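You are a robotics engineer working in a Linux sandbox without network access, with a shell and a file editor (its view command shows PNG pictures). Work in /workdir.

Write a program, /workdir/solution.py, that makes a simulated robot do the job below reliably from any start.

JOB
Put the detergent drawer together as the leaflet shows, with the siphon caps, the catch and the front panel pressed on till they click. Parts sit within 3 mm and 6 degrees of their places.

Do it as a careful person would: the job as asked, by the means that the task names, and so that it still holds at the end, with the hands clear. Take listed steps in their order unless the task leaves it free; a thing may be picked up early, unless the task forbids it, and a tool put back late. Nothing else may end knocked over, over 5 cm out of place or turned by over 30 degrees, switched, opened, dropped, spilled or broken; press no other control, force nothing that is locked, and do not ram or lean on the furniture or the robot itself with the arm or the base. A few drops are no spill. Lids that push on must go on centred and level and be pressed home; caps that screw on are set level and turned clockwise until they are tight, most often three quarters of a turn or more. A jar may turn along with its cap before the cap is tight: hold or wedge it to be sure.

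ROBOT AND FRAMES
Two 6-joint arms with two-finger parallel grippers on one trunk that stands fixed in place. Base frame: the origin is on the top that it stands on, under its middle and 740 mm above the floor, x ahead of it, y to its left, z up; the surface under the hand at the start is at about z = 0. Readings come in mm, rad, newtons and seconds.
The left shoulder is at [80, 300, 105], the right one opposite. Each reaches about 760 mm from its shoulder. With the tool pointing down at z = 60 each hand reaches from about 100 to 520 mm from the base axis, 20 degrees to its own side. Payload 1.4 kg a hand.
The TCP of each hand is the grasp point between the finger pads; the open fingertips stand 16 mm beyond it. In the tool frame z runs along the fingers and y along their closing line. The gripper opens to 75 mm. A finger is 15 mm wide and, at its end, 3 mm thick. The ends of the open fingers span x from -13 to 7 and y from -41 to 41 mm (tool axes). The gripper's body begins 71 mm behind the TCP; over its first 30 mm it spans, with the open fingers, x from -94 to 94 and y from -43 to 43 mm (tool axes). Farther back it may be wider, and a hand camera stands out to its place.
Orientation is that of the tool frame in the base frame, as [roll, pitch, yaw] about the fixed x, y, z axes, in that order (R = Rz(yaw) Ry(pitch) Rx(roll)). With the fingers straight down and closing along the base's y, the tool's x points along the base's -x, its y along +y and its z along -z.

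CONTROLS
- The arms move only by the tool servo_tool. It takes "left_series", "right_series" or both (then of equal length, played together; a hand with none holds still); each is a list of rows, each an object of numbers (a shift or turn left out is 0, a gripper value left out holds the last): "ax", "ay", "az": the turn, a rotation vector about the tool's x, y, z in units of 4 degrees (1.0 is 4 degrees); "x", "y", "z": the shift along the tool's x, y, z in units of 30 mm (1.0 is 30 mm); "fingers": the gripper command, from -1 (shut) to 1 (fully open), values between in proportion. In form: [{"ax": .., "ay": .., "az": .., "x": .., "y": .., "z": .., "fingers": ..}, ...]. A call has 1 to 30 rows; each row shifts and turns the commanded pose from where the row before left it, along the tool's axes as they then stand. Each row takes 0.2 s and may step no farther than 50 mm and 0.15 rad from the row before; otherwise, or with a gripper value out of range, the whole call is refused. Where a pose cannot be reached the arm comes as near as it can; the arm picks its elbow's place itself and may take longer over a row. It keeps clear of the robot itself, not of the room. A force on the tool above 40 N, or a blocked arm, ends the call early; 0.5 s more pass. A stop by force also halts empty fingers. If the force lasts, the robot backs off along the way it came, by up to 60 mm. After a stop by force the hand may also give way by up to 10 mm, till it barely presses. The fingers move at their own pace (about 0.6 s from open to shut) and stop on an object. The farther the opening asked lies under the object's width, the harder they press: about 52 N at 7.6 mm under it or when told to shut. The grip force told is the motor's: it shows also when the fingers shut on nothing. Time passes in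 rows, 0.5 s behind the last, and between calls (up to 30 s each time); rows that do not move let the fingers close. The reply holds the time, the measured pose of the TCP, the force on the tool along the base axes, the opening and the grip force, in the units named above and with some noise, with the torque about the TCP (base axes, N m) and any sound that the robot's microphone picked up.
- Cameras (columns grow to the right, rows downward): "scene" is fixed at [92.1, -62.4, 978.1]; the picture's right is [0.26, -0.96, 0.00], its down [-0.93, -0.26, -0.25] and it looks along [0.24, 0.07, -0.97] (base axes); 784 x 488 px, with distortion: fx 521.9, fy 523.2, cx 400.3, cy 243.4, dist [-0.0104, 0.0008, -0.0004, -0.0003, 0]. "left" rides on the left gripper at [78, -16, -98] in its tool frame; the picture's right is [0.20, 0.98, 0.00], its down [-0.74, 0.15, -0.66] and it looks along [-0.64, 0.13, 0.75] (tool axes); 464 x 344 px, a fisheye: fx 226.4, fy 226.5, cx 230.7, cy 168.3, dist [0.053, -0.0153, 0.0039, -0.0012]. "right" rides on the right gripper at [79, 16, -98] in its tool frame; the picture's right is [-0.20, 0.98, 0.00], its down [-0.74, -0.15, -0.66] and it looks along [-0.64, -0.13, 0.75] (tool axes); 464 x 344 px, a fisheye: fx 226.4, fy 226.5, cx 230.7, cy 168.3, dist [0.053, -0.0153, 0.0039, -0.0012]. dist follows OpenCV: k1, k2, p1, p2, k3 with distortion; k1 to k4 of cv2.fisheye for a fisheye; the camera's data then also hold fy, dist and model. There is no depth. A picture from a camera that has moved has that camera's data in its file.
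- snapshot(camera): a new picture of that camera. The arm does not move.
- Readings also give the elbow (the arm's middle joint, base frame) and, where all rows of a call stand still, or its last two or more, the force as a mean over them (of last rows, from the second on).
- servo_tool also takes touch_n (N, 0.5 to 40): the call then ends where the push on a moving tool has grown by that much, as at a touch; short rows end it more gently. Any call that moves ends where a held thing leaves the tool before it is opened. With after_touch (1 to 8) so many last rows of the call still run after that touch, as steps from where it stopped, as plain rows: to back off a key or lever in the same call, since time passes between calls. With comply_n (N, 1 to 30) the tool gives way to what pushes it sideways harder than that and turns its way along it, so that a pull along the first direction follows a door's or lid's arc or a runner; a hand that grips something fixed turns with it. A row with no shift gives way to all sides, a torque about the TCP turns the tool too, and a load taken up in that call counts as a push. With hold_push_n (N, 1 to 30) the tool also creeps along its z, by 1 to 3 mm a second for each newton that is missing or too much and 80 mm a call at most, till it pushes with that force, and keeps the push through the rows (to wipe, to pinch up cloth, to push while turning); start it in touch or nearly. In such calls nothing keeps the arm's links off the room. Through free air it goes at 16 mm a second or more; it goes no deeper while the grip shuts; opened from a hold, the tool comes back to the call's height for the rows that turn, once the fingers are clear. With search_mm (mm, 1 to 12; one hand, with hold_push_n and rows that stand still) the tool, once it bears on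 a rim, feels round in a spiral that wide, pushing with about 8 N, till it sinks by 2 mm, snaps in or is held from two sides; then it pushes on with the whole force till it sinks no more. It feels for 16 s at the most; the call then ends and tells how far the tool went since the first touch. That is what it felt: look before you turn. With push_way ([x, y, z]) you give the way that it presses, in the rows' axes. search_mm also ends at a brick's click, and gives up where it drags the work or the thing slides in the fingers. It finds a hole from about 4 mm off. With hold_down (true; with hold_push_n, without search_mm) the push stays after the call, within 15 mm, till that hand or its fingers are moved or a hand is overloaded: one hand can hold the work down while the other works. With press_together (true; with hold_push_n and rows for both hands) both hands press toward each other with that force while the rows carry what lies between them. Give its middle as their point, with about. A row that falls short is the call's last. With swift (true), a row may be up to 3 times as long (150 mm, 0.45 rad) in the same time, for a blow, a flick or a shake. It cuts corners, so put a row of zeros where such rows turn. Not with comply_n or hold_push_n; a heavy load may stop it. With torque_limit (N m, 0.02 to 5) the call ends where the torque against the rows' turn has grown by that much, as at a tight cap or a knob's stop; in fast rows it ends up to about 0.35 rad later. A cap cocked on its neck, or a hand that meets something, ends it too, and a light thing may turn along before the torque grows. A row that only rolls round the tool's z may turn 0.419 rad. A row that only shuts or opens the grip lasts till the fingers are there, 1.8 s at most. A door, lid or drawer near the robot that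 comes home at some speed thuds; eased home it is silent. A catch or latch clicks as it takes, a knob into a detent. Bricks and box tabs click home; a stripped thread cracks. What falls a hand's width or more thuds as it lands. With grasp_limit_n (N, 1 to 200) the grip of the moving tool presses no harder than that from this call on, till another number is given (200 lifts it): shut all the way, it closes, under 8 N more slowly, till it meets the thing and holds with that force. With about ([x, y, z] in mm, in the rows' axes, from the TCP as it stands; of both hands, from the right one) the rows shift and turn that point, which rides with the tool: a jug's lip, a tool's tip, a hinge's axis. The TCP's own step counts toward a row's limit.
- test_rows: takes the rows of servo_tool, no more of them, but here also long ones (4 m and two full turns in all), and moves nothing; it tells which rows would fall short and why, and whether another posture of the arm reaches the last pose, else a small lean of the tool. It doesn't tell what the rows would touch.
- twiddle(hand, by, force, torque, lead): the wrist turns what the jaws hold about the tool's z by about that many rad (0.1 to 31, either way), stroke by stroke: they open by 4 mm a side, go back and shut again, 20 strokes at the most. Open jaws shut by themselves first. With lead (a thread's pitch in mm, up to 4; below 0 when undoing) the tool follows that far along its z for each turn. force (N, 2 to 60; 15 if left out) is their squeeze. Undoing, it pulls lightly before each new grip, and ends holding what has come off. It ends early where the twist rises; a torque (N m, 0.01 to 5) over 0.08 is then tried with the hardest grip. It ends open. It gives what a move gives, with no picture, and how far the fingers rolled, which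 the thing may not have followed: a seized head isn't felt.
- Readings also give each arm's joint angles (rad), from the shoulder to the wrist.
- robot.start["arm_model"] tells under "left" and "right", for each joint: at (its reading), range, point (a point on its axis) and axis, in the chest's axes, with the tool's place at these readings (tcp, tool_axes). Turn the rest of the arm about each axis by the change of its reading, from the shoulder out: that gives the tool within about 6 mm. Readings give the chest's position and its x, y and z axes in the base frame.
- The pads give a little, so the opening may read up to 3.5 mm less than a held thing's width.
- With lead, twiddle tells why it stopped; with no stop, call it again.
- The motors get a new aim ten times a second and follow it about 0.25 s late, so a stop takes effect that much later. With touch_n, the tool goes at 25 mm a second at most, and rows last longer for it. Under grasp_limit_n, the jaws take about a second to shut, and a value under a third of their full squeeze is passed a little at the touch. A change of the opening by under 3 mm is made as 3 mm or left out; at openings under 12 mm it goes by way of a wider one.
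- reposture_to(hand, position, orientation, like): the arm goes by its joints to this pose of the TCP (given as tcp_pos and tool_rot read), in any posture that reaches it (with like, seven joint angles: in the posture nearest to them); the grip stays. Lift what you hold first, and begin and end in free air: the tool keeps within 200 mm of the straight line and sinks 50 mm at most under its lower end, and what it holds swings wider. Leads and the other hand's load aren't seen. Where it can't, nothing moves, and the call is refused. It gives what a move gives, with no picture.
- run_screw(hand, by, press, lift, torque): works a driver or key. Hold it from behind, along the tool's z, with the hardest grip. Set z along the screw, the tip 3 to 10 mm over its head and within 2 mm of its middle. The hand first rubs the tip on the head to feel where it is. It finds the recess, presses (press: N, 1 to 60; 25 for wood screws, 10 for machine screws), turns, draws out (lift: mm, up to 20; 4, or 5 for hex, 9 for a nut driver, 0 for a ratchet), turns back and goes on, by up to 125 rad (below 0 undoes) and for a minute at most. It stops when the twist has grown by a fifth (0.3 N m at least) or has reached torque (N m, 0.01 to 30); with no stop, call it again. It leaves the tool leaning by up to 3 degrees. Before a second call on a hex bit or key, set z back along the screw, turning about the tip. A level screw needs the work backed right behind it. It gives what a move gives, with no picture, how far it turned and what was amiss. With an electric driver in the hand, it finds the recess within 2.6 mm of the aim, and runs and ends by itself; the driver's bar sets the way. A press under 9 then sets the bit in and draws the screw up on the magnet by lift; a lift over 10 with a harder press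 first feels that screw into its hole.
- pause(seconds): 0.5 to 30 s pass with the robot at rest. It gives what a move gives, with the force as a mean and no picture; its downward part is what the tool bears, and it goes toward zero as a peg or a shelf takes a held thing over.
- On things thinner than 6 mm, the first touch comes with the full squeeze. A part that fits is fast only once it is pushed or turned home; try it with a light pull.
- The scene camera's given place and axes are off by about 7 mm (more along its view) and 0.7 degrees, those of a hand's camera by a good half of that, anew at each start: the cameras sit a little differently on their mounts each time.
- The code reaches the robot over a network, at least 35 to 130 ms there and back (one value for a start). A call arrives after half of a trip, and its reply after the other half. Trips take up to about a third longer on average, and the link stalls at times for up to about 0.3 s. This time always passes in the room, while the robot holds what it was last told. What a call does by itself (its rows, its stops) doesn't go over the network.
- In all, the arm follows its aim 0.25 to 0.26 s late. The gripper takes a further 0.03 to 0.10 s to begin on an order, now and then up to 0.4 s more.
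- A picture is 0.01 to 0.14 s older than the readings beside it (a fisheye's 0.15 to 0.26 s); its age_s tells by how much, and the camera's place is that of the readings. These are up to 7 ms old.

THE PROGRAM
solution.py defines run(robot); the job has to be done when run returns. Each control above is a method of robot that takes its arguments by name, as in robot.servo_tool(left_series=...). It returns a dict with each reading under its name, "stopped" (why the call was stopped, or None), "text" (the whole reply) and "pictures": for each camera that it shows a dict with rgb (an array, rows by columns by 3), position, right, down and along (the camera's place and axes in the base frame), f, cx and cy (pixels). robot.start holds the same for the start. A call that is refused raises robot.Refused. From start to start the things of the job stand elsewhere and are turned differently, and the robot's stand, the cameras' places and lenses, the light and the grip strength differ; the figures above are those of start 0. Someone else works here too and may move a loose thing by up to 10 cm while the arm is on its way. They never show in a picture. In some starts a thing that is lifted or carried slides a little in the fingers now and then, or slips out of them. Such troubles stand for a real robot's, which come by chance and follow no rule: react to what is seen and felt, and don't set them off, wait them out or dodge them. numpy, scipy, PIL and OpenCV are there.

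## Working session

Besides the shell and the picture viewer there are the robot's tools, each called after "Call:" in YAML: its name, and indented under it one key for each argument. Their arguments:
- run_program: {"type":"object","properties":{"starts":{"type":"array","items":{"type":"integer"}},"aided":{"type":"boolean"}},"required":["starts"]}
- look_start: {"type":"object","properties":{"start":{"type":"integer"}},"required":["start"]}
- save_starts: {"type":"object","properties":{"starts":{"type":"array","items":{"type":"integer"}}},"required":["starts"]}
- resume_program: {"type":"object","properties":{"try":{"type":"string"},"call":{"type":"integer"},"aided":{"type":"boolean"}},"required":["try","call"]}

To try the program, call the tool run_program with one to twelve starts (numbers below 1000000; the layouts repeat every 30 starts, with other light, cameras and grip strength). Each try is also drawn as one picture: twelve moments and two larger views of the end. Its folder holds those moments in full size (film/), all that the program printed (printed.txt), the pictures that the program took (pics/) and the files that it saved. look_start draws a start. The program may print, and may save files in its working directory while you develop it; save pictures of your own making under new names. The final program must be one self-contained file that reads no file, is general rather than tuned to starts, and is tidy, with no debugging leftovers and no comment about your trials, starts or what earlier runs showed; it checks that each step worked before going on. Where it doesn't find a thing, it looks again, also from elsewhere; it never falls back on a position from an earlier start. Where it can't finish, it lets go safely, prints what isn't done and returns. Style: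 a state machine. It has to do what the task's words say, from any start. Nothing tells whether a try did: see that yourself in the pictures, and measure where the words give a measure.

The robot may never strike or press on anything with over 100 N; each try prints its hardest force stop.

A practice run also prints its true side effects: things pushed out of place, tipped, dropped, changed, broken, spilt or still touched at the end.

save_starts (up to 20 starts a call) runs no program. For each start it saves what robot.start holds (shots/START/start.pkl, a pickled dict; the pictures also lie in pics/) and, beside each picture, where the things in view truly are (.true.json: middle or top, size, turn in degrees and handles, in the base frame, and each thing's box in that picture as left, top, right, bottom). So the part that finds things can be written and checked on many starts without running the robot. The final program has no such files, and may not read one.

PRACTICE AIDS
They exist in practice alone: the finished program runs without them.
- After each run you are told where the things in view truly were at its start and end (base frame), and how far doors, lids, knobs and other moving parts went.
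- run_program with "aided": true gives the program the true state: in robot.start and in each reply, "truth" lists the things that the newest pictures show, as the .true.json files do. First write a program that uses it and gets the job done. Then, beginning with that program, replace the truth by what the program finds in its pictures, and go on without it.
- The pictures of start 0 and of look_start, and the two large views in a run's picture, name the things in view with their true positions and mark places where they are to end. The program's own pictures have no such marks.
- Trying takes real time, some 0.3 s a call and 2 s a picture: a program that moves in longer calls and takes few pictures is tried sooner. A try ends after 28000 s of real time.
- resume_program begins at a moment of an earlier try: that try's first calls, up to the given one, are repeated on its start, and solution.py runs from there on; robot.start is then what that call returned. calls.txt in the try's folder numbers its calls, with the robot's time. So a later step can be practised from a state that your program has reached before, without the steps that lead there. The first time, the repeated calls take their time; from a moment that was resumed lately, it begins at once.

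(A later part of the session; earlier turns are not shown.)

```bash
cd /workdir; cat src/a_geom.py src/b_arm.py src/c_parts.py
```

```text
import functools
import itertools
import re

import cv2
import numpy as np
from scipy.spatial import ConvexHull, cKDTree
from scipy.spatial.transform import Rotation

# ---------------------------------------------------------------- geometry

EX, EY, EZ = np.eye(3)
DEG = np.pi / 180


def unit(v):
    v = np.asarray(v, float)
    return v / (np.linalg.norm(v, axis=-1, keepdims=True) + 1e-12)


def grid(*values):
    return list(itertools.product(*values))


def turn(vector):
    """Rotation matrix of a rotation vector."""
    return cv2.Rodrigues(np.asarray(vector, float))[0]


def turn_of(matrix):
    """Rotation vector of a rotation matrix."""
    return Rotation.from_matrix(matrix).as_rotvec()


def pose(R=None, p=(0, 0, 0)):
    T = np.eye(4)
    if R is not None:
        T[:3, :3] = R
    T[:3, 3] = p
    return T


def inv(T):
    return pose(T[:3, :3].T, -T[:3, :3].T @ T[:3, 3])


def apply(T, points):
    return np.asarray(points) @ T[:3, :3].T + T[:3, 3]


def apply_each(poses, points):
    return points @ poses[..., :3, :3].swapaxes(-1, -2) + poses[..., None, :3, 3]


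def nudge(v):
    """Pose of a six-vector: shift in mm, then turn in rad."""
    return pose(turn(v[3:]), v[:3])


def offset(T):
    """Six-vector of a pose."""
    return np.r_[T[:3, 3], turn_of(T[:3, :3])]


def shifted(T, shift):
    return pose(None, shift) @ T


def skew(v):
    return np.array([[0, -v[2], v[1]], [v[2], 0, -v[0]], [-v[1], v[0], 0]])


def adjoint(T):
    """Carries six-vectors from a pose's own axes to the frame that it is given in."""
    R = T[:3, :3]
    return np.block([[R, skew(T[:3, 3]) @ R], [np.zeros((3, 3)), R]])


def spread(mm, degrees):
    """Covariance of a six-vector."""
    return np.diag(np.r_[np.ones(3) * mm, np.ones(3) * degrees * DEG] ** 2)


def about(axis, degrees):
    return turn(np.asarray(axis) * degrees * DEG)


class Solid:
    """Convex hull of points, with its face planes and its edges, which may be rounded off by a radius."""

    def __init__(self, points, rounding=0.0):
        points, self.rounding = np.asarray(points, float), rounding
        hull = ConvexHull(points)
        self.corners = points[hull.vertices]
        self.planes = np.unique(hull.equations.round(5), axis=0)
        self.edges = []
        for i, neighbours in enumerate(hull.neighbors):
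            for k, j in enumerate(neighbours):
                first, second = hull.equations[i, :3], hull.equations[j, :3]
                if i < j and first @ second < 0.9999:
                    a, b = points[np.delete(hull.simplices[i], k)]
                    self.edges.append((a, b, first, second))

    def distance(self, points):
        """Signed distance to the surface; a little too small off the corners."""
        return (points @ self.planes[:, :3].T + self.planes[:, 3]).max(-1)

    def hides(self, eye, points, margin=0.0):
        """Whether the solid, grown by the margin, lies between the eye and each point."""
        height = (self.planes[:, :3] @ eye + self.planes[:, 3] - margin)[:, None]
        rate = self.planes[:, :3] @ (points - eye).T + 1e-9
        t = -height / rate
        enter = np.where(rate < 0, t, 0).max(0)
        leave = np.where(rate >= 0, t, 1).min(0)
        return np.maximum(enter, 0) < np.minimum(leave, 1)


def box(x0, x1, y0, y1, z0, z1, rounding=0.0):
    return Solid(grid((x0, x1), (y0, y1), (z0, z1)), rounding)


def drum(z0, r0, z1, r1, x=0.0):
    angles = np.arange(24) * np.pi / 12
    return Solid([(x + r * np.cos(a), r * np.sin(a), z) for z, r in ((z0, r0), (z1, r1)) for a in angles])


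class Shape:
    """Union of solids, with sample points along its creases and rounded sides."""

    def __init__(self, solids, step=2.5):
        self.solids = solids
        self.corners = np.vstack([s.corners for s in solids])
        self.hull = Solid(self.corners)
        self.low, self.high = self.corners.min(0), self.corners.max(0)
        self.middle = (self.low + self.high) / 2
        self.radius = np.linalg.norm(self.high - self.low) / 2
        self.levers = np.sqrt(self.radius ** 2 - (self.high - self.middle) ** 2)
        rows, rounding = [], []
        for solid in solids:
            for a, b, first, second in solid.edges:
                count = max(1, round(np.linalg.norm(b - a) / step))
                rows += [(a + (b - a) * (i + 0.5) / count, (b - a) / count, first, second) for i in range(count)]
                rounding += [solid.rounding] * count
        point, along, first, second = np.array(rows).transpose(1, 0, 2)
        sharp = (first * second).sum(1) < 0.8
        apart, outward = unit(first - second), unit(first + second)
        bare = np.all([self.distance(point + 0.1 * v) > 0.002 for v in (outward, apart, -apart)], axis=0)
        self.point, self.along, self.first, self.second, self.sharp, self.rounding = (
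            a[bare] for a in (point, along, first, second, sharp, np.array(rounding)))

    def distance(self, points):
        return np.min([s.distance(points) for s in self.solids], axis=0)

    def hides(self, eye, points, margin=0.0):
        hidden = self.hull.hides(eye, points, margin)
        if hidden.any():
            hidden[hidden] = np.any([s.hides(eye, points[hidden], margin) for s in self.solids], axis=0)
        return hidden


# ---------------------------------------------------------------- the arms

HANDS = ("left", "right")
SIDE = {"left": 1, "right": -1}
LOWEST = np.array([-2.58, -1.536, 0.42, -1.536, 0.035, -2.059])
HIGHEST = np.array([3.02, 2.059, 3.054, 1.536, 3.107, 2.059])
SHOULDER, UPPER_ARM, WRIST = 20.0, 264.0, 74.0
FOREARM = np.array([-60.0, 0, 245])
TOOL = np.array([44.5, 0, 165.7])
PAD = np.array([-2.0, 0, 8])
BALL = 42.0
OPEN = 75
PARKED = np.array([0, -0.35, 1.25, 1.25, 1.57, 0])


def foot(hand):
    return np.array([60.0, 300 * SIDE[hand], 105])


def rolls(axis, angles):
    """Rotation matrices about one coordinate axis."""
    i, j = (axis + 1) % 3, (axis + 2) % 3
    R = np.zeros(np.shape(angles) + (3, 3))
    R[..., axis, axis] = 1
    R[..., i, i] = R[..., j, j] = np.cos(angles)
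    R[..., j, i] = np.sin(angles)
    R[..., i, j] = -R[..., j, i]
    return R


def chain(hand, q):
    """Tool poses for joint angles, with the places of shoulder, elbow, forearm's end and wrist."""
    s = SIDE[hand]
    R = rolls(2, -s * q[..., 0])
    places = [foot(hand) + R[..., 0] * SHOULDER]
    for j, link in ((1, UPPER_ARM * EZ), (2, FOREARM), (3, WRIST * EZ)):
        R = R @ rolls(1, q[..., j])
        places.append(places[-1] + R @ link)
    T = np.zeros(q.shape[:-1] + (4, 4))
    T[..., :3, :3] = R @ rolls(0, -s * (q[..., 4] - np.pi / 2)) @ rolls(2, -s * q[..., 5])
    T[..., :3, 3] = places[-1] + T[..., :3, :3] @ TOOL
    T[..., 3, 3] = 1
    return T, places


def forward(hand, q):
    return chain(hand, q)[0]


def inverse(hand, T):
    """Joint angles for tool poses; out of range where a pose is too far."""
    s = SIDE[hand]
    wrist = T[..., :3, 3] - T[..., :3, :3] @ TOOL - foot(hand)
    bearing = np.arctan2(wrist[..., 1], wrist[..., 0])
    M = rolls(2, -bearing) @ T[..., :3, :3]
    pitch = np.arctan2(M[..., 0, 2], M[..., 2, 2]) % (2 * np.pi)
    out = np.hypot(wrist[..., 0], wrist[..., 1]) - SHOULDER - WRIST * np.sin(pitch)
    up = wrist[..., 2] - WRIST * np.cos(pitch)
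    lower = np.linalg.norm(FOREARM)
    cosine = (out ** 2 + up ** 2 - UPPER_ARM ** 2 - lower ** 2) / (2 * UPPER_ARM * lower)
    bend = np.arccos(np.clip(cosine, -1, 1))
    shoulder = np.arctan2(out, up) - np.arctan2(lower * np.sin(bend), UPPER_ARM + lower * np.cos(bend))
    elbow = np.where(cosine < 1, bend + np.arctan2(-FOREARM[0], FOREARM[2]), -1)
    return np.stack([-s * bearing, shoulder, elbow, pitch - shoulder - elbow,
                     np.pi / 2 + s * np.arcsin(np.clip(M[..., 1, 2], -1, 1)),
                     -s * np.arctan2(M[..., 1, 0], M[..., 1, 1])], -1)


def leeway(q):
    """How far the joints are from their stops."""
    return np.minimum(q - LOWEST, HIGHEST - q).min(-1)


def jacobian(hand, q):
    """Motion of the tool, in its own axes, for each joint."""
    back = inv(forward(hand, q))
    return np.array([offset(back @ T) for T in forward(hand, q + 1e-5 * np.eye(6))]).T / 1e-5


def drawn_mount(hand):
    """The hand camera in the tool frame, as built."""
    s = SIDE[hand]
    left, _, right = np.linalg.svd([[0.203 * s, -0.7386, -0.643], [0.9792, 0.153 * s, 0.1334 * s], [0, -0.6566, 0.7542]])
    return pose(left @ right, [78.6, -16.3 * s, -98.1])


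# Corners of one finger: x, distance from its gripping face, z.
FINGER_END = np.array([(6.5, 0, 16), (-5.4, 0, 16), (6.5, 2.4, 16), (-5.4, 2.4, 16), (-19, 0, 0), (-19, 2.4, 0),
                       (6.5, 0, -11.4), (6.5, 7.2, -11.4), (-26.9, 0, -11.4), (-26.9, 3.9, -11.4)])
FINGER_MIDDLE = np.vstack([FINGER_END[-4:], [(-48, 0, -42), (-48, 8, -42), (6.5, 19, -40), (6.5, 0, -40)]])
FINGER_ROOT = np.array([(-48, 0, -42), (-48, 8, -42), (6.5, 19, -40), (6.5, 0, -40), (-94, 0, -54), (-94, 8, -54),
                        (6.5, 0, -71), (6.5, 23, -71), (-94, 0, -71), (-94, 16, -71)])


def finger_solids(corners, width):
    return [Solid((corners + EY * width / 2) * [1, side, 1]) for side in (-1, 1)]


@functools.lru_cache(None)
def gripper(width):
    body = [box(-88, 7, -45, 45, -96, -69), drum(-166, 30, -96, 30, -TOOL[0])]
    return Shape([s for part in (FINGER_END, FINGER_MIDDLE, FINGER_ROOT) for s in finger_solids(part, width)] + body, 50)


@functools.lru_cache(None)
def finger_ends(width):
    return Shape(finger_solids(FINGER_END, width) + finger_solids(FINGER_MIDDLE, width), 2)


def along_edges(solids, step):
    return np.vstack([np.linspace(a, b, int(np.linalg.norm(b - a) / step) + 2) for s in solids for a, b, _, _ in s.edges])


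def thinned(points, step):
    return points[np.unique((points / step).round(), axis=0, return_index=True)[1]]


@functools.lru_cache(None)
def tip_points(width):
    """Points on the fingers' ends, which may come close to things."""
    points = thinned(along_edges(finger_solids(FINGER_END, width) + finger_solids(FINGER_MIDDLE, width), 3), 2.5)
    return points[(points[:, 2] > -24) & (np.abs(points[:, 2] + 11.4) > 1)]


@functools.lru_cache(None)
def body_points(hand, width):
    """Points on the rest of the gripper and on its camera."""
    fingers = thinned(along_edges(finger_solids(FINGER_MIDDLE, width) + finger_solids(FINGER_ROOT, width), 12), 10)
    plate = grid((-88, -64, -40, -16, 7), (-45, -22, 0, 22, 45), (-96, -71))
    camera = drawn_mount(hand)[:3, 3] + grid((-14, 2, 18), (-16, 0, 16), (-20, 14))
    stalk = np.linspace((0, 0, -105), drawn_mount(hand)[:3, 3] - 7 * EZ, 6)
    return np.vstack([fingers[fingers[:, 2] < -28], plate, camera, stalk])


def arm_balls(hand, q):
    """Middles of balls, BALL in radius, that cover the arm from its shoulder to the gripper's body."""
    T, (shoulder, elbow, forearm, wrist) = chain(hand, q)
    links = [(shoulder, elbow, 5), (elbow, forearm, 5), (forearm, wrist, 2), (wrist, wrist + 55 * T[..., :3, 2], 2)]
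    motor = wrist + 60 * np.cross(rolls(2, -SIDE[hand] * q[..., 0])[..., 1], unit(forearm - wrist))
    return np.stack([a + (b - a) * (i + 1) / n for a, b, n in links for i in range(n)] + [motor], -2)


def from_line(points, a, b):
    """For each set of points, its least distance from the line between two others."""
    a, along = a[..., None, :], (b - a)[..., None, :]
    share = np.clip(((points - a) * along).sum(-1) / (along * along).sum(-1), 0, 1)
    return np.linalg.norm(points - a - share[..., None] * along, axis=-1).min(-1)


def own_gap(hand, q):
    """Above zero where the hand keeps the distance that the robot demands from its own upper arm and its post."""
    T, (shoulder, elbow, _, _) = chain(hand, q)
    body = apply_each(T, body_points(hand, OPEN))
    return np.minimum(from_line(body, foot(hand) * [1, 1, 0], foot(hand)) - 64, from_line(body, shoulder, elbow) - 49)


# ---------------------------------------------------------------- the parts

# Hue in degrees and strength of each colour; white things have none.
PINK, YELLOW, GREEN, BLUE, ORANGE, BROWN = (-16, 0.27), (48.5, 0.68), (137, 0.33), (-146, 0.6), (26.5, 0.82), (33.5, 0.38)
RIM = 46.0
FLOOR = 4.0
RIB_PITCH = 6.0
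RECESS = 100
UPRIGHT = np.eye(3)
HALF_TURN = (0, 180)
ANY_TURN = tuple(range(0, 360, 15))


def drawer_shape():
    walls = [(-72, 72, -120, -116.6), (-65, 65, -116.6, -100.5), (-65, -62.5, -100.5, 120), (62.5, 65, -100.5, 120),
             (-62.5, 62.5, 117.5, 120), (3.5, 10.5, -100.5, 117.5), (10.5, 62.5, -22.5, -4.3), (10.5, 62.5, 57.7, 65.9),
             (-62.5, 3.5, -52.5, -49.4), (-62.5, -55.5, -100.5, -52.5), (-3.5, 3.5, -100.5, -52.5)]
    socket = [(23.1, 25.6, 73.8, 110.5), (47.3, 49.9, 73.8, 110.5), (25.6, 47.3, 73.8, 76.4), (25.6, 47.3, 108, 110.5)]
    guides = [(x, x + 5, y, y + 2.55) for x in (-62.5, -1.5) for y in (-0.3, 7.9, 59.9, 68.2)]
    return Shape([box(*w, 0, RIM) for w in walls + socket + guides] + [box(-62.5, 62.5, -100.5, 117.5, 0, FLOOR)])


def panel_shape():
    hooks = [box(s * x0, s * x1, y0, 9.4, 0, 45.6) for s in (-1, 1) for x0, x1, y0 in ((72.8, 77.7, 0), (66.4, 72.8, 5.2))]
    return Shape([box(-85, 85, -19.6, 0, 0, 72, 2.5), box(-59.6, 59.6, 0, 4.8, 46.3, 51.4)] + hooks)


def cup_shape(half, stem):
    x, y = 22.25, half - 2.75
    walls = [(-25, -x, -half, half), (x, 25, -half, half), (-x, x, -half, -y), (-x, x, y, half)]
    solids = [box(*w, 0, 55.8) for w in walls] + [box(-x, x, -y, y, 0, 2.5)]
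    return Shape(solids + ([drum(2.5, 4.05, 44.4, 4.05), drum(44.4, 4.05, 46, 2.6)] if stem else []))


def leaflet_shape():
    return Shape([Solid([(x, y, z) for x in (-210, 210) for y, z in ((0, 0), (141, 265), (142, 264), (1, 0))])], 8)


class Kind:
    """A sort of thing. Its frame has its origin under its middle as it stands upright.

    rests: how it may be laid out on the table; falls: how else it may come to lie; leans: how it may lean on something;
    turns: turns about its z that leave it the same;
    pinches: places to grip it, as closing axis, width, points for the pads' middles, and a handicap;
    enough: how much of it a picture has to show.
    """

    def __init__(self, shape, colour, rests=(UPRIGHT,), falls=(), turns=(0,), pinches=(), enough=0.8, leans=()):
        self.shape, self.colour, self.pinches, self.enough = shape, colour, pinches, enough
        self.lumps = [thinned(along_edges([s], 30), 4) for s in (shape.solids if colour == BLUE else [shape.hull])]
        self.turns = [pose(about(EZ, a)) for a in turns]
        self.ways = [pose(R, np.r_[-(R @ shape.middle)[:2], -(shape.corners @ R[2]).min()]) for R in rests + falls + leans]
        self.rests, self.usual = self.ways[:len(rests + falls)], len(rests)
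        self.surface = thinned(along_edges([shape.hull], 12), 8)


def cup_kind(half, colour, stem):
    heights = [59, 57, 55, 48, 36]
    pinches = [(0, 50, grid([0], [0, 12 - half, half - 12], heights), 0)]
    pinches += [(1, 2 * half, grid([0, -13, 13], [0], heights), 0) if half <= 30 else (2, 55.8, grid([-21, 21], [-34, 34], [27.9]), 0)]
    pinches += [(0, 3, grid([-23.6, 23.6], [0], [56, 50]), 1.5), (1, 3, grid([0], [1.4 - half, half - 1.4], [56, 50]), 1)] * stem
    return Kind(cup_shape(half, stem), colour, (UPRIGHT,), (about(EX, 90), about(EY, 90), about(EX, 180)), HALF_TURN, pinches)


DRAWER = Kind(drawer_shape(), None)
LEAFLET = Kind(leaflet_shape(), None, enough=0.3)
STAND = Kind(Shape([box(-40, 40, 2.5, 25, 0, 21), box(-40, 40, -25, -2.5, 0, 21), box(-40, 40, -2.5, 2.5, 0, 6)]), BROWN, turns=HALF_TURN, enough=0.55)
PANEL = Kind(panel_shape(), None, (UPRIGHT, about(EX, 90)), (), (0,),
             [(1, 19.6, grid([0, -20, 20, -40, 40], [-9.8], [65, 67]), 0),
              (0, 11.3, grid([-72, 72], [9.5, 10.5, 11.5, 12.5, 13.5], [28, 38]), 0)],
             leans=tuple(about(EX, angle) for angle in (-65, -45, -25, 25, 45, 65)))
CATCH = Kind(Shape([box(-10, 10, -15, 15, 0, 27.7, 1.6)], 1.5), ORANGE, (UPRIGHT, about(EY, 90)),
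             (about(EX, 90), about(EX, 180)), HALF_TURN,
             [(0, 20, grid([0], [0, -5, 5], [31, 29, 27, 22, 14, 5]), 0),
              (1, 30, grid([0, -4, 4, -8, 8], [0], [31, 29, 27, 24, 20, 14, 5, 0]), 0)])
GATE = Kind(Shape([box(-32, 32, -1.8, 1.8, 0, 49.6, 1), box(-17.7, 17.7, -5.6, 5.6, 47.5, 61.8, 1.5)], 2), BLUE,
            (about(EX, 85.3),), (about(EX, 180),), HALF_TURN,
            [(1, 12, grid([0], [0], [58, 60, 62]), 0), (0, 36, grid([0], [0, -4, -8, 4, 8], [58, 61]), 0),
             (0, 64, grid([0], [0, -5, 5], [10, 25]), 2)])
BASKET = cup_kind(23, GREEN, False)
BLEACH = cup_kind(30, YELLOW, True)
SOFTENER = cup_kind(38, PINK, True)
CAP = Kind(Shape([drum(0, 11.3, 13.5, 8.9), drum(13.5, 8.9, 48.8, 8.9), drum(48.8, 14.95, 52, 14.95), drum(52, 7.7, 67, 7.7)], 2),
           BLUE, (UPRIGHT, about(EX, 85.8)), (), ANY_TURN, [(0, 16, grid([0], [0, -3, 3], [62, 64, 66]), 0), (0, 18, grid([0], [0, -3, 3], [26, 36]), 0)])

SLOT = pose(None, (0, 0, 6))  # where the gate stands in its stand
ABOUT_FACE = pose(about(EZ, 180), (0, -19.6, 0))  # swaps the panel's front and back
```

```bash
cd /workdir; cat src/d_vision.py src/e_motion.py
```

```text
# ---------------------------------------------------------------- pictures

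DARK = "dark"
BLOOM = 0.26  # pixels by which a lit face seems to overhang its edge
TABLE = np.array(grid(range(120, 521, 20), range(-500, 501, 20), [0]))


def blur(image, sigma):
    return cv2.GaussianBlur(image, (0, 0), sigma)


def sample(image, uv, how=cv2.INTER_LINEAR):
    """Values of an image at pixel places; zero outside."""
    shape = uv.shape[:-1] + image.shape[2:]
    if uv.size == 0:
        return np.zeros(shape)
    return cv2.remap(image, uv.astype(np.float32).reshape(len(uv), -1, 2), None, how).reshape(shape)


class View:
    """A picture with its lens, split into brightness and colour."""

    def __init__(self, picture):
        self.rgb = picture["rgb"]
        self.focal = np.array([picture["f"], picture["fy"]])
        self.centre = np.array([picture["cx"], picture["cy"]])
        self.dist = picture["dist"]
        self.fisheye = picture["model"] == "fisheye"
        left, _, right = np.linalg.svd(np.array([picture["right"], picture["down"], picture["along"]]).T)
        self.told = pose(left @ right, picture["position"])
        image = blur(self.rgb.astype(np.float32), 0.6)
        self.light = image.mean(-1)
        shares = image / np.maximum(self.light, 1)[..., None]
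        plain = (self.light > 60) & (self.light < 220) & (np.ptp(shares, axis=-1) < 0.4)
        self.level = np.median(self.light[plain])
        red, green, blue = (image / np.median(shares[plain], axis=0)).transpose(2, 0, 1)
        self.chroma = blur(np.dstack([red - (green + blue) / 2, (green - blue) * 0.866]), 0.5)
        self.strength = np.linalg.norm(self.chroma, axis=-1) / (self.light + 12)
        self.hue = np.arctan2(self.chroma[..., 1], self.chroma[..., 0]) / DEG
        self.usable = np.zeros(self.light.shape, np.uint8)
        self.usable[3:-3, 3:-3] = 1
        if self.fisheye:
            rows, columns = np.indices(self.light.shape)
            self.usable[np.hypot(columns - self.centre[0], rows - self.centre[1]) > 261] = 0
        self.slopes = {}

    def lens(self, slant):
        """Distance from the picture's middle, in focal lengths, of rays at these angles."""
        d = self.dist
        if self.fisheye:
            t = np.minimum(slant * slant, 2.2)
            return slant * (1 + t * (d[0] + t * (d[1] + t * (d[2] + t * d[3]))))
        radius = np.tan(np.minimum(slant, 1.2))
        t = np.minimum(radius * radius, 2)
        return radius * (1 + t * (d[0] + t * d[1]))

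    def project(self, points):
        across = np.hypot(points[..., 0], points[..., 1]) + 1e-9
        scale = self.lens(np.arctan2(across, points[..., 2])) / across
        return points[..., :2] * scale[..., None] * self.focal + self.centre

    def rays(self, uv):
        flat = (uv - self.centre) / self.focal
        radius = np.linalg.norm(flat, axis=-1, keepdims=True) + 1e-9
        slants = np.linspace(0, 1.2, 400)
        slant = np.interp(radius, self.lens(slants), slants)
        return np.concatenate([flat / radius * np.sin(slant), np.cos(slant)], axis=-1)

    def shows(self, uv):
        return sample(self.usable, uv[:, None], cv2.INTER_NEAREST)[:, 0] > 0

    def over_table(self, image):
        """An image less its usual value on the table."""
        uv = self.project(apply(inv(self.told), TABLE))
        uv = uv[self.shows(uv) & (sample(self.light, uv[:, None])[:, 0] > 0.4 * self.level)]
        return image - np.median(sample(image, uv[:, None]) if len(uv) > 30 else image)

    def share(self, colour):
        """For each pixel, from 0 to 1, how surely it has this colour."""
        if colour is None:
            cream = blur((self.chroma.sum(-1) * 0.7 / (self.light + 12)).astype(np.float32), 1) / 0.08
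            white = np.minimum(self.over_table(cream), 0.7) + self.over_table(np.log(self.light + 10))
            plain = cv2.erode((self.strength < 0.24).astype(np.uint8), np.ones((3, 3), np.uint8))
            return (np.clip(white * 4 - 0.6, 0, 1) * plain).astype(np.float32)
        hue, strength = colour
        off = np.abs((self.hue - hue + 180) % 360 - 180)
        width = 11 if 15 < hue < 60 else 24
        return (np.clip(self.strength / strength * 3.5 - 1.2, 0, 1) * np.clip((width - off) / 4, 0, 1)).astype(np.float32)

    def signals(self, colour):
        """Two images to find edges in: brightness, and what sets this colour off from the rest."""
        if colour in (None, DARK):
            return np.dstack([self.light, -self.light])
        way = np.array([np.cos(colour[0] * DEG), np.sin(colour[0] * DEG)], np.float32)
        return np.dstack([self.light, self.chroma @ way / colour[1] * 0.6]).astype(np.float32)

    def slope(self, colour, sigma):
        """Gradients of both signals after blurring, against the brightness around."""
        if (colour, sigma) not in self.slopes:
            image = blur(self.signals(colour), sigma)
            gradient = np.stack([cv2.Sobel(image, -1, 1, 0), cv2.Sobel(image, -1, 0, 1)], -1) * sigma / 8
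            self.slopes[colour, sigma] = (gradient / (image[..., :1, None] + 20)).reshape(*self.light.shape, 4)
        return self.slopes[colour, sigma]


class Outline:
    """The edges of a shape that a camera sees, each with the side that should be the brighter one.

    Light comes from the way that is up; where that is zero, or close under a wall, either side may be the brighter one.
    """

    def __init__(self, view, shape, colour, T, up, screens=()):
        self.view, self.colour = view, colour
        eye = inv(T)[:3, 3]
        ray = unit(eye - shape.point)
        facing_first, facing_second = (shape.first * ray).sum(1) > 0, (shape.second * ray).sum(1) > 0
        crease = facing_first & facing_second
        i = np.flatnonzero((facing_first != facing_second) | (crease & shape.sharp))
        i = i[~shape.hides(eye, shape.point[i] + 0.3 * unit(shape.first[i] + shape.second[i]) + 0.3 * ray[i])]
        self.whole = len(i)
        i = i[view.shows(view.project(apply(T, shape.point[i])))]
        for screen, place, margin in screens:
            local = inv(place)
            i = i[~screen.hides(local[:3, 3], apply(local @ T, shape.point[i]), margin)]
        point, first, second, crease = shape.point[i], shape.first[i], shape.second[i], crease[i]
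        grazing = unit(np.cross(shape.along[i], ray[i]))
        outward = np.where(crease[:, None], unit(first + second), grazing * np.sign((grazing * (first + second)).sum(1))[:, None])
        point = point + shape.rounding[i, None] * (outward - first - second)
        soft = crease & (shape.rounding[i] > 1)
        uv = view.project(apply(T, point))
        along = view.project(apply(T, point + shape.along[i])) - uv
        lit_first = np.where(crease, first @ up > second @ up, facing_first[i])[:, None]
        lit, other = np.where(lit_first, first, second), np.where(lit_first, second, first)
        inward = unit(lit * (lit * other).sum(1)[:, None] - other)
        normal = unit(along)[:, ::-1] * [-1, 1]
        normal *= np.sign(((view.project(apply(T, point + 0.5 * inward)) - uv) * normal).sum(1))[:, None]
        beside = apply(inv(T), view.rays(uv - 1.5 * normal) * 3000)
        rim = ~crease & ~shape.hides(eye, beside)
        top = (lit @ up > 0.7) & ~(crease & (other @ up > 0.7)) & (shape.distance(point + 6 * inward + 8 * lit) > 0)
        length = np.linalg.norm(along, axis=1)
        keep = length > 0.25 * np.linalg.norm(shape.along[i], axis=1) * view.focal[0] / np.linalg.norm(eye - point, axis=1)
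        keep &= rim | (colour != DARK)
        self.channel = (rim & (colour is not None)).astype(int)[keep]
        self.signed = (top | (rim & (colour is not None)))[keep]
        self.point, self.uv, self.normal, self.rim = point[keep], uv[keep], normal[keep], rim[keep]
        self.weight = np.minimum(length[keep] / 3, 1) * np.where(self.signed, 1, 0.4) * np.where(soft[keep], 0.25, 1)
        self.telling = self.signed | (not up.any())
        self.length = length[keep][self.telling].sum()

    def steps(self, reach):
        """Places and clearness of the steps in the picture across each edge."""
        across = np.arange(-reach - 1, reach + 1.01, 0.5)
        along = self.normal[:, ::-1] * [-1, 1]
        places = (self.uv[:, None, None] + across[:, None, None] * self.normal[:, None, None]
                  + np.array([-1.2, 0, 1.2])[:, None] * along[:, None, None])
        profile = sample(self.view.signals(self.colour), places).mean(2)
        profile = profile[np.arange(len(profile)), :, self.channel] * 120 / self.view.level
        rise = profile[:, 2:] - profile[:, :-2]
        rise = np.where(self.signed[:, None], rise, np.abs(rise))
        before, here, after = rise[:, :-2], rise[:, 1:-1], rise[:, 2:]
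        peak = (here >= before) & (here > after) & (here > 2)
        place = across[2:-2] + 0.25 * (before - after) / np.minimum(before - 2 * here + after, -1e-6)
        return np.where(peak, place, 99) + BLOOM * (self.signed & (self.channel == 0))[:, None], np.minimum(here / 10, 1) * peak

    def slopes(self, T):
        """Pixel places of the edges, and how they move across themselves as the shape is nudged."""
        points = apply(T, self.point)
        uv = self.view.project(points)
        shift = np.stack([((self.view.project(points + 0.1 * T[:3, k]) - uv) * self.normal).sum(1) * 10
                          for k in range(3)], 1)
        return uv, np.c_[shift, np.cross(self.point, shift)]


def search(outline, T, cov, pixels):
    """Random search for the pose whose edges lie best on the picture's, within the covariance."""
    rng = np.random.default_rng(0)
    i = np.flatnonzero(outline.telling)
    i = i[::max(1, len(i) // 150)]
    point = outline.point[i]
    way = np.zeros((len(i), 2, 2))
    way[np.arange(len(i)), outline.channel[i]] = outline.normal[i]
    root = np.linalg.cholesky(cov + 1e-12 * np.eye(6))
    tries = rng.normal(size=(int(np.clip(pixels ** 2 * 12, 200, 3000)), 6)) * 1.2
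    tries[0], scale = 0, 1.0
    while True:
        sigma = 3.0 if scale * pixels > 6 else 2.0 if scale * pixels > 2.5 else 1.2
        moves = tries @ root.T
        moved = point @ Rotation.from_rotvec(moves[:, 3:]).as_matrix().transpose(0, 2, 1) + moves[:, None, :3]
        slope = sample(outline.view.slope(outline.colour, sigma), outline.view.project(apply(T, moved)))
        steps = np.tanh((slope * way.reshape(-1, 4)).sum(-1) / 0.06)
        score = np.where(outline.signed[i], steps, np.abs(steps)).mean(1) - 0.002 * (tries ** 2).sum(1)
        best = tries[np.argsort(-score)[:24]]
        scale *= 0.6
        if scale * pixels < 0.6:
            return T @ nudge(root @ best[0])
        jolts = rng.normal(size=(240, 6)) * scale * rng.uniform(0.2, 1, (240, 1))
        tries = np.vstack([best, best[rng.integers(len(best), size=240)] + jolts])


class Sighting:
    """A shape's pose in a camera's frame, fitted to the picture from a guess with a covariance.

    score: how well its edges match on average; support: the same summed up; seen: the share of them that is in view.
    """

    def __init__(self, view, shape, colour, guess, cov, up, screens=()):
        self.pose, self.score, self.support, self.length, self.seen = guess, 0.0, 0.0, 0.0, 0.0
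        outline = Outline(view, shape, colour, guess, up, screens)
        if outline.length < 15:
            return
        slopes = outline.slopes(guess)[1]
        pixels = np.sqrt(((slopes @ cov) * slopes).sum(1).mean())
        T = search(outline, guess, cov, pixels) if pixels > 1.2 else guess
        prior = np.linalg.inv(cov + spread(0.01, 0.01))
        for reach in (3.5, 2.5, 2.0):
            outline = Outline(view, shape, colour, T, up, screens)
            if outline.length < 15:
                return
            places, clear = outline.steps(reach)
            rows = np.arange(len(places))
            for sigma in reach * np.array([0.6, 0.4, 0.3, 0.3]):
                uv, slopes = outline.slopes(T)
                gaps = places - ((uv - outline.uv) * outline.normal).sum(1)[:, None]
                likeness = clear * np.exp(-0.5 * (gaps / sigma) ** 2)
                pick = likeness.argmax(1)
                gap, match = gaps[rows, pick], likeness[rows, pick]
                weighted = slopes.T * match * outline.weight / sigma ** 2
                self.information = weighted @ slopes
                move = np.linalg.solve(self.information + prior, weighted @ gap - prior @ offset(inv(guess) @ T))
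                self.pull = weighted @ gap - self.information @ move
                T = T @ nudge(move)
        self.pose, self.length, self.seen = T, outline.length, len(outline.point) / outline.whole
        self.score = np.average(match[outline.telling], weights=outline.weight[outline.telling])
        self.support = (match - 0.4) @ outline.weight


def silhouette(view, kind, T):
    """The pixels that a thing covers, as a mask and the place of the mask's corner."""
    outlines = [view.project(apply(T, points)) for points in kind.lumps]
    corner = np.floor(np.vstack(outlines).min(0)).astype(int) - 8
    size = np.ceil(np.vstack(outlines).max(0)).astype(int) + 8 - corner
    mask = np.zeros(size[::-1], np.uint8)
    for outline in outlines:
        cv2.fillConvexPoly(mask, cv2.convexHull(((outline - corner) * 16).astype(np.int32)), 1, shift=4)
    return mask, corner


def window(image, corner, shape):
    """Part of an image; zero outside."""
    shift = np.float32([[1, 0, -corner[0]], [0, 1, -corner[1]]])
    return cv2.warpAffine(image, shift, (int(shape[1]), int(shape[0])), flags=cv2.INTER_NEAREST)


def contrast(view, kind, T, share, free, reach):
    """How much better a thing's silhouette has its colour than the ring round it, at the best shift in pixels."""
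    mask, corner = silhouette(view, kind, T)
    ring = cv2.dilate(mask, np.ones((9, 9), np.uint8)) - cv2.dilate(mask, np.ones((3, 3), np.uint8))
    shape = np.add(mask.shape, 2 * reach)
    share, free = window(share, corner - reach, shape), window(free, corner - reach, shape)
    means = []
    for part in (mask.astype(np.float32), ring.astype(np.float32)):
        count = cv2.matchTemplate(free, part, cv2.TM_CCORR)
        means.append((cv2.matchTemplate(share * free, part, cv2.TM_CCORR) / (count + 5), count / (part.sum() + 1)))
    (inside, shown), (outside, _) = means
    score = (inside - outside) * np.minimum(shown / kind.enough, 1)
    best = np.unravel_index(score.argmax(), score.shape)
    return score[best], np.array(best[::-1]) - reach


def recess(view, T):
    """By how much a patch as long as the recess is darker than both its sides, on the front of a panel at this pose."""
    places = np.reshape(grid(range(-85, 86), [-19.6], range(10, 36)), (171, -1, 3))
    light = cv2.blur(np.log(sample(view.light, view.project(apply(T, places))) + 5), (9, 5))
    rise = light[10:] - light[:-10]
    return np.minimum(-rise[:-RECESS], rise[RECESS:]).max()


def ribbing(view, T):
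    """How clearly the catch's ribs show if it has this pose, as lines on its top or as teeth on its outline.

    Above 1 is clear; zero if they can't be told from there.
    """
    ray = unit(inv(T)[:3, 3] - [0, 0, 27])
    if abs(ray[0]) > 0.85:
        lines, channel, clear = grid([9 * np.sign(ray[0])], np.linspace(25.5, 30, 10)), 1, 0.015
    elif ray[2] > 0.4:
        lines, channel, clear = grid(np.linspace(-7, 7, 20), [27.6]), 0, 0.01
    else:
        return 0
    y = np.linspace(-12, 12, 49)
    values = sample(view.signals(ORANGE), view.project(apply(T, [[(x, along, z) for along in y] for x, z in lines])))
    taper = np.cos(y / 13 * np.pi / 2)
    trends = np.linalg.qr(taper[:, None] * np.vander(y, 4))[0]
    beat = taper * np.exp(2j * np.pi * y / RIB_PITCH)
    beat = taper * (beat - trends @ (trends.T @ beat)) * 2 / (taper @ taper)
    return abs(values[..., channel].mean(0) @ beat) / (values[..., 0].mean() + 1) / clear


# ---------------------------------------------------------------- moving an arm

SAG = np.array([-1.5, -2.5, 10, -2.5, -1.5, -1.5]) / 1000  # rad by which the joints rest off their aim
PLAY = np.array([7.5, 25.5, 19.5, 12.5, 12.5, 12.5]) / 1000  # rad that friction keeps them short of it
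RUN_UP = np.array([14, 16, 16, 14, 10, 12]) / 1000  # rad that take up the gears' slack
STIFFNESS = np.array([80, 80, 80, 10, 10, 10]) * 1000.0  # N mm per rad


class Halted(Exception):
    """An arm's move ended early, or has no way."""

    def __init__(self, arm, reason):
        super().__init__("%s arm: %s" % (arm.hand, reason))
        self.arm = arm


def row_between(a, b):
    step = offset(inv(a) @ b) / np.r_[[30] * 3, [4 * DEG] * 3]
    return dict(zip(("x", "y", "z", "ax", "ay", "az"), step.tolist()))


def grip_row(width):
    return {"fingers": float(np.clip(width / 37.6 - 1, -1, 1))}


class Drive:
    """Moves an arm along joint paths, leading each joint by the play that its friction gives it."""

    def __init__(self, robot, hand):
        self.robot, self.hand, self.other = robot, hand, None
        self.clicked = False
        self.read(robot.start)
        self.aim, self.aim_known = self.q.copy(), True
        self.lead, self.way, self.gain = -SAG, np.zeros(6), 1

    def read(self, reply):
        R = Rotation.from_euler("xyz", reply[self.hand + "_tool_rot"]).as_matrix()
        self.q = inverse(self.hand, pose(R, reply[self.hand + "_tcp_pos"]))
        self.posture = reply[self.hand + "_joint angles"]
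        self.width, self.squeeze = reply[self.hand + "_gripper_width"], reply[self.hand + "_finger_force"]

    def take(self, reply):
        """Takes in the reply to a move of this arm. A stop sets the aims of both arms to where they are."""
        self.clicked |= bool(re.search("^heard:.*(snap|click)", reply["text"], re.MULTILINE))
        for arm in (self, self.other):
            arm.read(reply)
            if reply["stopped"]:
                arm.aim, arm.aim_known, arm.way = arm.q, True, np.zeros(6)

    def send(self, rows):
        for i in range(0, len(rows), 30):
            reply = self.robot.servo_tool(**{self.hand + "_series": rows[i:i + 30]})
            self.take(reply)
            if reply["stopped"]:
                raise Halted(self, reply["stopped"])
            if re.search("out of reach|would meet", reply["text"]):
                self.aim, self.aim_known, self.way = self.q - SAG, False, np.zeros(6)
                raise Halted(self, "it fell short")

    def play(self, aims, width=None, still=1):
        """Takes the aim through these joint angles, each in a row of its own or in several."""
        rows, aims = [], np.clip(aims, LOWEST + 0.01, HIGHEST - 0.01)
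        for before, aim in zip([self.aim, *aims], aims):
            count, excess = int(np.abs(aim - before).max() / 0.13), 1.01
            while excess > 1:
                count = max(count + 1, int(count * excess))
                poses = forward(self.hand, np.linspace(before, aim, count + 1))
                steps = np.array([offset(inv(a) @ b) for a, b in zip(poses, poses[1:])])
                excess = max(np.linalg.norm(steps[:, :3], axis=1).max() / 45, np.linalg.norm(steps[:, 3:], axis=1).max() / 0.145)
            rows += [row_between(a, b) for a, b in zip(poses, poses[1:])]
        if width is not None:
            rows[0].update(grip_row(width))
        self.aim = aims[-1]
        self.send(rows + [{}] * still)

    def reset_aim(self):
        """In free air, makes the aim a known one again."""
        T = forward(self.hand, self.q - SAG)
        try:
            reply = self.robot.reposture_to(hand=self.hand, position=T[:3, 3].tolist(), like=self.posture,
                                            orientation=Rotation.from_matrix(T[:3, :3]).as_euler("xyz").tolist())
        except self.robot.Refused:
            return
        self.aim, self.aim_known, self.lead = inverse(self.hand, T), True, -SAG
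        self.take(reply)

    def follow(self, path, width=None, still=3):
        """Goes briskly through joint angles, taking up most of the play where a joint turns back."""
        aims, before = [], self.q
        for q in path:
            if np.abs(q - before).max() < 1e-9 and aims:
                continue
            way = np.where(np.abs(q - before) > 0.001, np.sign(q - before), self.way)
            if not aims and np.abs(q - before).max() < 0.05:
                aims.append(before + self.lead + way * PLAY * 0.8)
            self.lead = (self.lead + SAG) * np.exp(-np.linalg.norm(q - before) / 0.6) - SAG
            aims.append(q + self.lead + way * PLAY * 0.8)
            self.way, before = way, q
        self.gain = 0.8
        self.play(aims, width, still)

    def approach(self, q, run_up):
        """Eases up to these angles over a run-up for each joint, and learns by how much the aim has to lead."""
        way = np.sign(run_up)
        self.play([q - run_up + self.lead - way * PLAY] * 2
                  + [q - share * run_up + self.lead + way * PLAY for share in (1, 0.6, 0.3, 0.1, 0)])
        excess = self.lead + SAG + self.gain * (q - self.q)
        self.lead = np.clip(excess, -0.04, 0.04) - SAG
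        self.aim_known &= np.abs(excess).max() < 0.04
        self.way, self.gain = way, max(self.gain / (1 + self.gain), 0.35)

    def glide(self, path):
        """Goes on slowly through joint angles, each joint one way, turning back only those that have far to go."""
        way = np.where(np.abs(path[-1] - self.q) > 0.005, np.sign(path[-1] - self.q), self.way)
        turning = [self.q + self.lead + way * PLAY * 0.8] * bool((way != self.way).any())
        self.way = way
        self.play(turning + list(path + self.lead + way * PLAY))

    def creep(self, q):
        """Goes a little farther toward these angles, with the joints that need not turn back."""
        self.play([self.aim + np.where((q - self.q) * self.way > 0, q - self.q, 0)])

    def relax(self):
        """Stops pushing on anything."""
        self.way = np.zeros(6)
        self.play([(self.aim + self.q - SAG) / 2, self.q - SAG])

    def bending(self, point, force):
        """How far the aim has to lie ahead for this force, in the tool's axes, at this point of the tool."""
        return jacobian(self.hand, self.q).T @ np.r_[force, np.cross(point, force)] / STIFFNESS

    def fingers(self, width):
        self.send([grip_row(width), {}])
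```

```bash
cd /workdir; sed -n 1,300p src/f_belief.py
```

```text
# ---------------------------------------------------------------- what is where

STATES = 132
DRIFT = 0.005  # rad by which a joint's reading is off, beyond its steady error
LINKS = [Shape([drum(0, 36, UPPER_ARM, 36)], 50), Shape([drum(-20, 40, FOREARM[2], 36, FOREARM[0] + 8)], 50)]
MOTOR = Shape([Solid(46 * unit(grid(*[(-1, 0, 1)] * 3)))], 50)


class Belief:
    """One Kalman filter over the arms' reading errors and the poses of the cameras and the things."""

    def __init__(self):
        self.cov = np.zeros((STATES, STATES))
        self.members, self.used = [], 0

    def join(self, member, count):
        self.members.append(member)
        self.used += count
        return slice(self.used - count, self.used)

    def transform(self, rows, slopes):
        """Replaces some states by sums of all."""
        self.cov[rows] = slopes @ self.cov
        self.cov[:, rows] = self.cov @ slopes.T

    def update(self, slopes, information, pull):
        """Takes in a measurement of slopes @ state, given as its information and information times residual."""
        gain = self.cov @ slopes.T @ np.linalg.inv(np.eye(len(slopes)) + information @ slopes @ self.cov @ slopes.T)
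        step = gain @ pull
        self.cov -= gain @ information @ slopes @ self.cov
        self.cov = (self.cov + self.cov.T) / 2
        for member in self.members:
            member.correct(step[member.rows])


class Frame:
    """An uncertain pose within another frame."""

    def __init__(self, belief, parent, place, cov):
        self.belief, self.rows = belief, belief.join(self, 6)
        self.put(parent, place, cov)

    def put(self, parent, place, cov):
        self.parent, self.pose = parent, place
        self.belief.cov[self.rows] = self.belief.cov[:, self.rows] = 0
        self.loosen(cov)

    def move_to(self, parent):
        """Hands the frame over to another parent, where it is."""
        self.pose, slopes = self.within(parent) if parent else (self.world(), self.motion())
        self.parent = parent
        self.belief.transform(self.rows, slopes)

    def loosen(self, cov):
        self.belief.cov[self.rows, self.rows] += cov

    def correct(self, step):
        self.pose = self.pose @ nudge(step)

    def world(self):
        return self.parent.world() @ self.pose if self.parent else self.pose

    def motion(self):
        """How the frame moves, in its own axes, with the filter's states."""
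        slopes = adjoint(inv(self.pose)) @ self.parent.motion() if self.parent else np.zeros((6, STATES))
        slopes[:, self.rows] += np.eye(6)
        return slopes

    def within(self, other):
        """The pose in another frame, and how that moves with the states."""
        T = inv(other.world()) @ self.world()
        return T, self.motion() - adjoint(inv(T)) @ other.motion()


class Arm(Drive):
    """An arm whose true joint angles are its readings plus a steady and a drifting error."""

    def __init__(self, robot, hand, belief):
        self.belief, self.rows = belief, belief.join(self, 12)
        self.errors, self.shunned = np.zeros(12), []
        belief.cov[self.rows, self.rows] = np.diag(np.r_[[0.03] * 6, [DRIFT] * 6] ** 2)
        self.tool = Frame(belief, self, np.eye(4), spread(1.5, 0.4))
        self.camera = Frame(belief, self.tool, drawn_mount(hand), spread(4, 0.4))
        super().__init__(robot, hand)

    def take(self, reply):
        before = self.q
        super().take(reply)
        kept = np.exp(-np.linalg.norm(self.q - before) / 1.5 - 0.03)
        rows = slice(self.rows.start + 6, self.rows.stop)
        self.errors[6:] *= kept
        self.belief.cov[rows] *= kept
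        self.belief.cov[:, rows] *= kept
        self.belief.cov[rows, rows] += np.eye(6) * DRIFT ** 2 * (1 - kept ** 2)

    def correct(self, step):
        self.errors += step

    def error(self):
        return self.errors[:6] + self.errors[6:]

    def world(self):
        return forward(self.hand, self.q + self.error())

    def motion(self):
        slopes = np.zeros((6, STATES))
        slopes[:, self.rows] = np.tile(jacobian(self.hand, self.q + self.error()), 2)
        return slopes

    def joints_for(self, T):
        """The readings at which the tool truly has these poses."""
        return inverse(self.hand, T @ inv(self.tool.pose)) - self.error()

    def tool_at(self, q):
        return forward(self.hand, q + self.error()) @ self.tool.pose

    def run_up(self, T):
        """Joint steps over which the tool comes down to this pose, each long enough to take up the gears' slack."""
        q = self.joints_for(T)
        for height in (8, 12, 16, 20):
            down = (self.joints_for(shifted(T, -4 * EZ)) - q) * height / 4
            steps = np.where(down < 0, -1, 1) * np.maximum(np.abs(down), RUN_UP)
            if self.tool_at(q - steps)[2, 3] > T[2, 3] + 6:
                break
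        return steps

    def screens(self, margin):
        """The arm's shapes, with their poses and margins, as they hide things from a camera."""
        q = self.q + self.error()
        places = chain(self.hand, q)[1]
        links = [pose(rolls(2, -SIDE[self.hand] * q[0]) @ rolls(1, pitch), place) for pitch, place in zip(np.cumsum(q[1:3]), places)]
        motors = [(MOTOR, pose(None, place), 4) for place in (*places[1:], arm_balls(self.hand, q)[-1])]
        return [(gripper(round(self.width)), self.tool.world(), margin)] + [(s, T, 4) for s, T in zip(LINKS, links)] + motors


class Thing(Frame):
    """A part, or something else on the table. Its parent is what it stands in or is held by."""

    def __init__(self, belief, name, kind):
        super().__init__(belief, None, np.eye(4), 0)
        self.name, self.kind = name, kind
        self.known = self.confirmed = self.oriented = self.handled = self.fitted = False
        self.score = self.look = 0

    def middle(self):
        return apply(self.world(), self.kind.shape.middle)

    def perched(self):
        """Whether it lies on or leans against something."""
        return apart(self.kind, self.world(), levelled(self.kind, self.world())) > 4

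    def lay(self, place, mm, degrees, perched=False):
        """Takes it to rest about at this pose. The catch, and the panel unless it lies flat, look much the same either way round."""
        place = place if perched else levelled(self.kind, place)
        self.put(None, place, on_table(place, self.kind, mm, degrees, perched))
        self.known, self.oriented = True, not (self.kind is CATCH or self.kind is PANEL and place[2, 2] > 0.2)

    def turn_over(self, S):
        """Describes it anew after a turn that leaves it the same."""
        slopes = np.zeros((6, STATES))
        slopes[:, self.rows] = adjoint(inv(S))
        self.pose = self.pose @ S
        self.belief.transform(self.rows, slopes)

    def rides_on(self, other):
        return self.parent is other or isinstance(self.parent, Thing) and self.parent.rides_on(other)

    def held(self):
        return self.parent is not None and not isinstance(self.parent, Thing)

    def slide(self, mm, degrees):
        """Covariance of a slide: in the fingers, in its seat or on the table."""
        if self.held():
            A = adjoint(inv(self.pose) @ pose(None, PAD))
            return A @ spread(mm * np.array([1, 0.1, 1]), degrees * np.array([0.3, 1, 0.3])) @ A.T
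        return spread(mm, degrees) if self.parent else on_table(self.world(), self.kind, mm, degrees, self.perched())

    def unsettle(self, mm, degrees):
        self.loosen(self.slide(mm, degrees))

    def pinch(self, arm, grasp):
        """Takes it into the fingers, which centre it and turn it to their faces."""
        self.move_to(arm.tool)
        point, normal = apply(grasp, PAD), self.pose[:3, :3] @ grasp[:3, 1]
        squared = pose(Rotation.align_vectors([EY], [normal])[0].as_matrix() @ self.pose[:3, :3])
        self.pose = shifted(squared, apply(self.pose, point) * [1, 0, 1] - apply(squared, point))
        A = adjoint(inv(self.pose) @ pose(None, PAD))
        slopes = np.zeros((6, STATES))
        slopes[:, self.rows] = A @ np.diag([1, 0, 1, 0, 1, 0]) @ np.linalg.inv(A)
        self.belief.transform(self.rows, slopes)
        self.loosen(A @ spread([0.7, 0.4, 0.7], [1, 1.5, 1]) @ A.T)
        self.handled, self.fitted, arm.clicked = True, False, False


def on_table(T, kind, mm, degrees, perched=False):
    """Covariance of a pose that may slide and turn on the table; perched on something, it may also rise and tilt."""
    A = adjoint(inv(T) @ pose(None, apply(T, kind.shape.middle)))
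    rise, tilt = (8, 450 / kind.shape.radius) if perched else (0.2, 0.1)
    return A @ spread([mm, mm, rise], [tilt, tilt, degrees]) @ A.T


def apart(kind, a, b):
    """How far the corners of a thing lie apart at two poses, at its best turn."""
    return min(np.linalg.norm(apply(a @ S, kind.surface) - apply(b, kind.surface), axis=1).max() for S in kind.turns)


def nearest_rest(kind, T):
    """Of a thing's ways to rest on the table, the one nearest to a pose."""
    return max(kind.rests, key=lambda rest: max(rest[2, :3] @ (T @ S)[2, :3] for S in kind.turns))


def nearest_turn(kind, T, wanted):
    """The turn that leaves a thing the same and brings its pose nearest to the wanted one."""
    return max(kind.turns, key=lambda S: np.trace((T @ S)[:3, :3].T @ wanted[:3, :3]))


def levelled(kind, T):
    """The pose nearest to this one in which a thing rests on the table."""
    rest = max((rest @ S for rest in kind.rests for S in kind.turns), key=lambda turned: turned[2, :3] @ T[2, :3])
    M = T[:3, :3] @ rest[:3, :3].T
    flat = pose(turn(np.arctan2(M[1, 0] - M[0, 1], M[0, 0] + M[1, 1]) * EZ)) @ rest
    return shifted(flat, (apply(T, kind.shape.middle) - apply(flat, kind.shape.middle)) * [1, 1, 0])


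def misjudgement(shape, T):
    """Covariance of the errors that all edges share when a camera has a shape at this pose."""
    ray = shape.middle - inv(T)[:3, 3]
    mm = 0.001 * np.linalg.norm(ray) * (1 + shape.rounding.max() / 2)
    depth = np.r_[0.001 * ray * np.linalg.norm(ray) / shape.radius, 0, 0, 0]
    A = adjoint(pose(None, shape.middle))
    return A @ (spread(mm, mm / shape.levers / DEG) + np.outer(depth, depth)) @ A.T


def passing(kind):
    """The share of its edges that a thing has to match."""
    return 0.45 if kind in (DRAWER, STAND, PANEL) else 0.5


class World:
    """The things on the table, found and followed in the cameras' pictures."""

    def __init__(self, robot):
        self.robot, self.belief = robot, Belief()
        self.arms = [Arm(robot, hand, self.belief) for hand in HANDS]
        self.arms[0].other, self.arms[1].other = self.arms[::-1]
        self.guise = Frame(self.belief, None, np.eye(4), 0)
        self.overhead = Frame(self.belief, None, View(robot.start["pictures"]["scene"]).told, spread(8, 0.7))
        kinds = {"drawer": DRAWER, "leaflet": LEAFLET, "panel": PANEL, "softener cup": SOFTENER, "bleach cup": BLEACH,
                 "basket": BASKET, "catch": CATCH, "stand": STAND, "gate": GATE, "first cap": CAP, "second cap": CAP}
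        self.things = {name: Thing(self.belief, name, kind) for name, kind in kinds.items()}
        self.drawer, self.stand, self.gate = (self.things[name] for name in ("drawer", "stand", "gate"))
        self.looks = 0
        for arm in self.arms:
            self.view = View(robot.start["pictures"][arm.hand])
            self.see_fingers(arm)

    def known(self, but=None):
        return [t for t in self.things.values() if t.known and t is not but]

    def pinch(self, thing, arm, grasp):
        """Gives a thing to an arm. Its camera will always misjudge it in the same way: that is the thing's guise."""
        thing.pinch(arm, grasp)
        self.guise.put(thing, np.eye(4), misjudgement(thing.kind.shape, thing.within(arm.camera)[0]))

    def load(self, arm):
        """Points on what an arm holds, in the tool's frame."""
        return next((apply(t.pose, t.kind.surface) for t in self.things.values() if t.parent is arm.tool), None)

    def look(self, arm=None, only=None):
        """Takes a picture and brings the belief up to date, on all things or only on the drawer and these.

        Where the drawer doesn't show, the parts that are fitted to it stand in for it.
        """
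        name = arm.hand if arm else "scene"
        self.view = View(self.robot.snapshot(camera=name)["pictures"][name])
        self.camera = arm.camera if arm else self.overhead
        self.looks += 1
        if not self.drawer.known:
            self.seek(self.drawer)
        elif not self.follow(self.drawer):
            self.trail(self.drawer)
        things = [t for t in self.things.values()
                  if t is not self.drawer and (only is None or t in only or t.fitted and not self.seen(self.drawer))]
        eye = self.camera.world()[:3, 3]
        order = sorted(things, key=lambda t: np.linalg.norm(t.middle() - eye) / t.kind.shape.radius * (1 + 9 * (t.kind is LEAFLET)))
        missed = [t for t in order if t.known and not self.follow(t)]
        for thing in things:
            lost = not thing.known or thing in missed and not self.follow(thing)
            if lost and thing.parent in (None, self.stand) and self.steady():
                self.seek(thing)

    def seen(self, thing):
        return thing.known and thing.look == self.looks

    def steady(self):
        """Whether the camera's pose beside the drawer is known well."""
        slopes = self.camera.within(self.drawer)[1][3:]
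        return self.drawer.known and np.trace(slopes @ self.belief.cov @ slopes.T) < (2.5 * DEG) ** 2

    def screens(self, thing, place):
```

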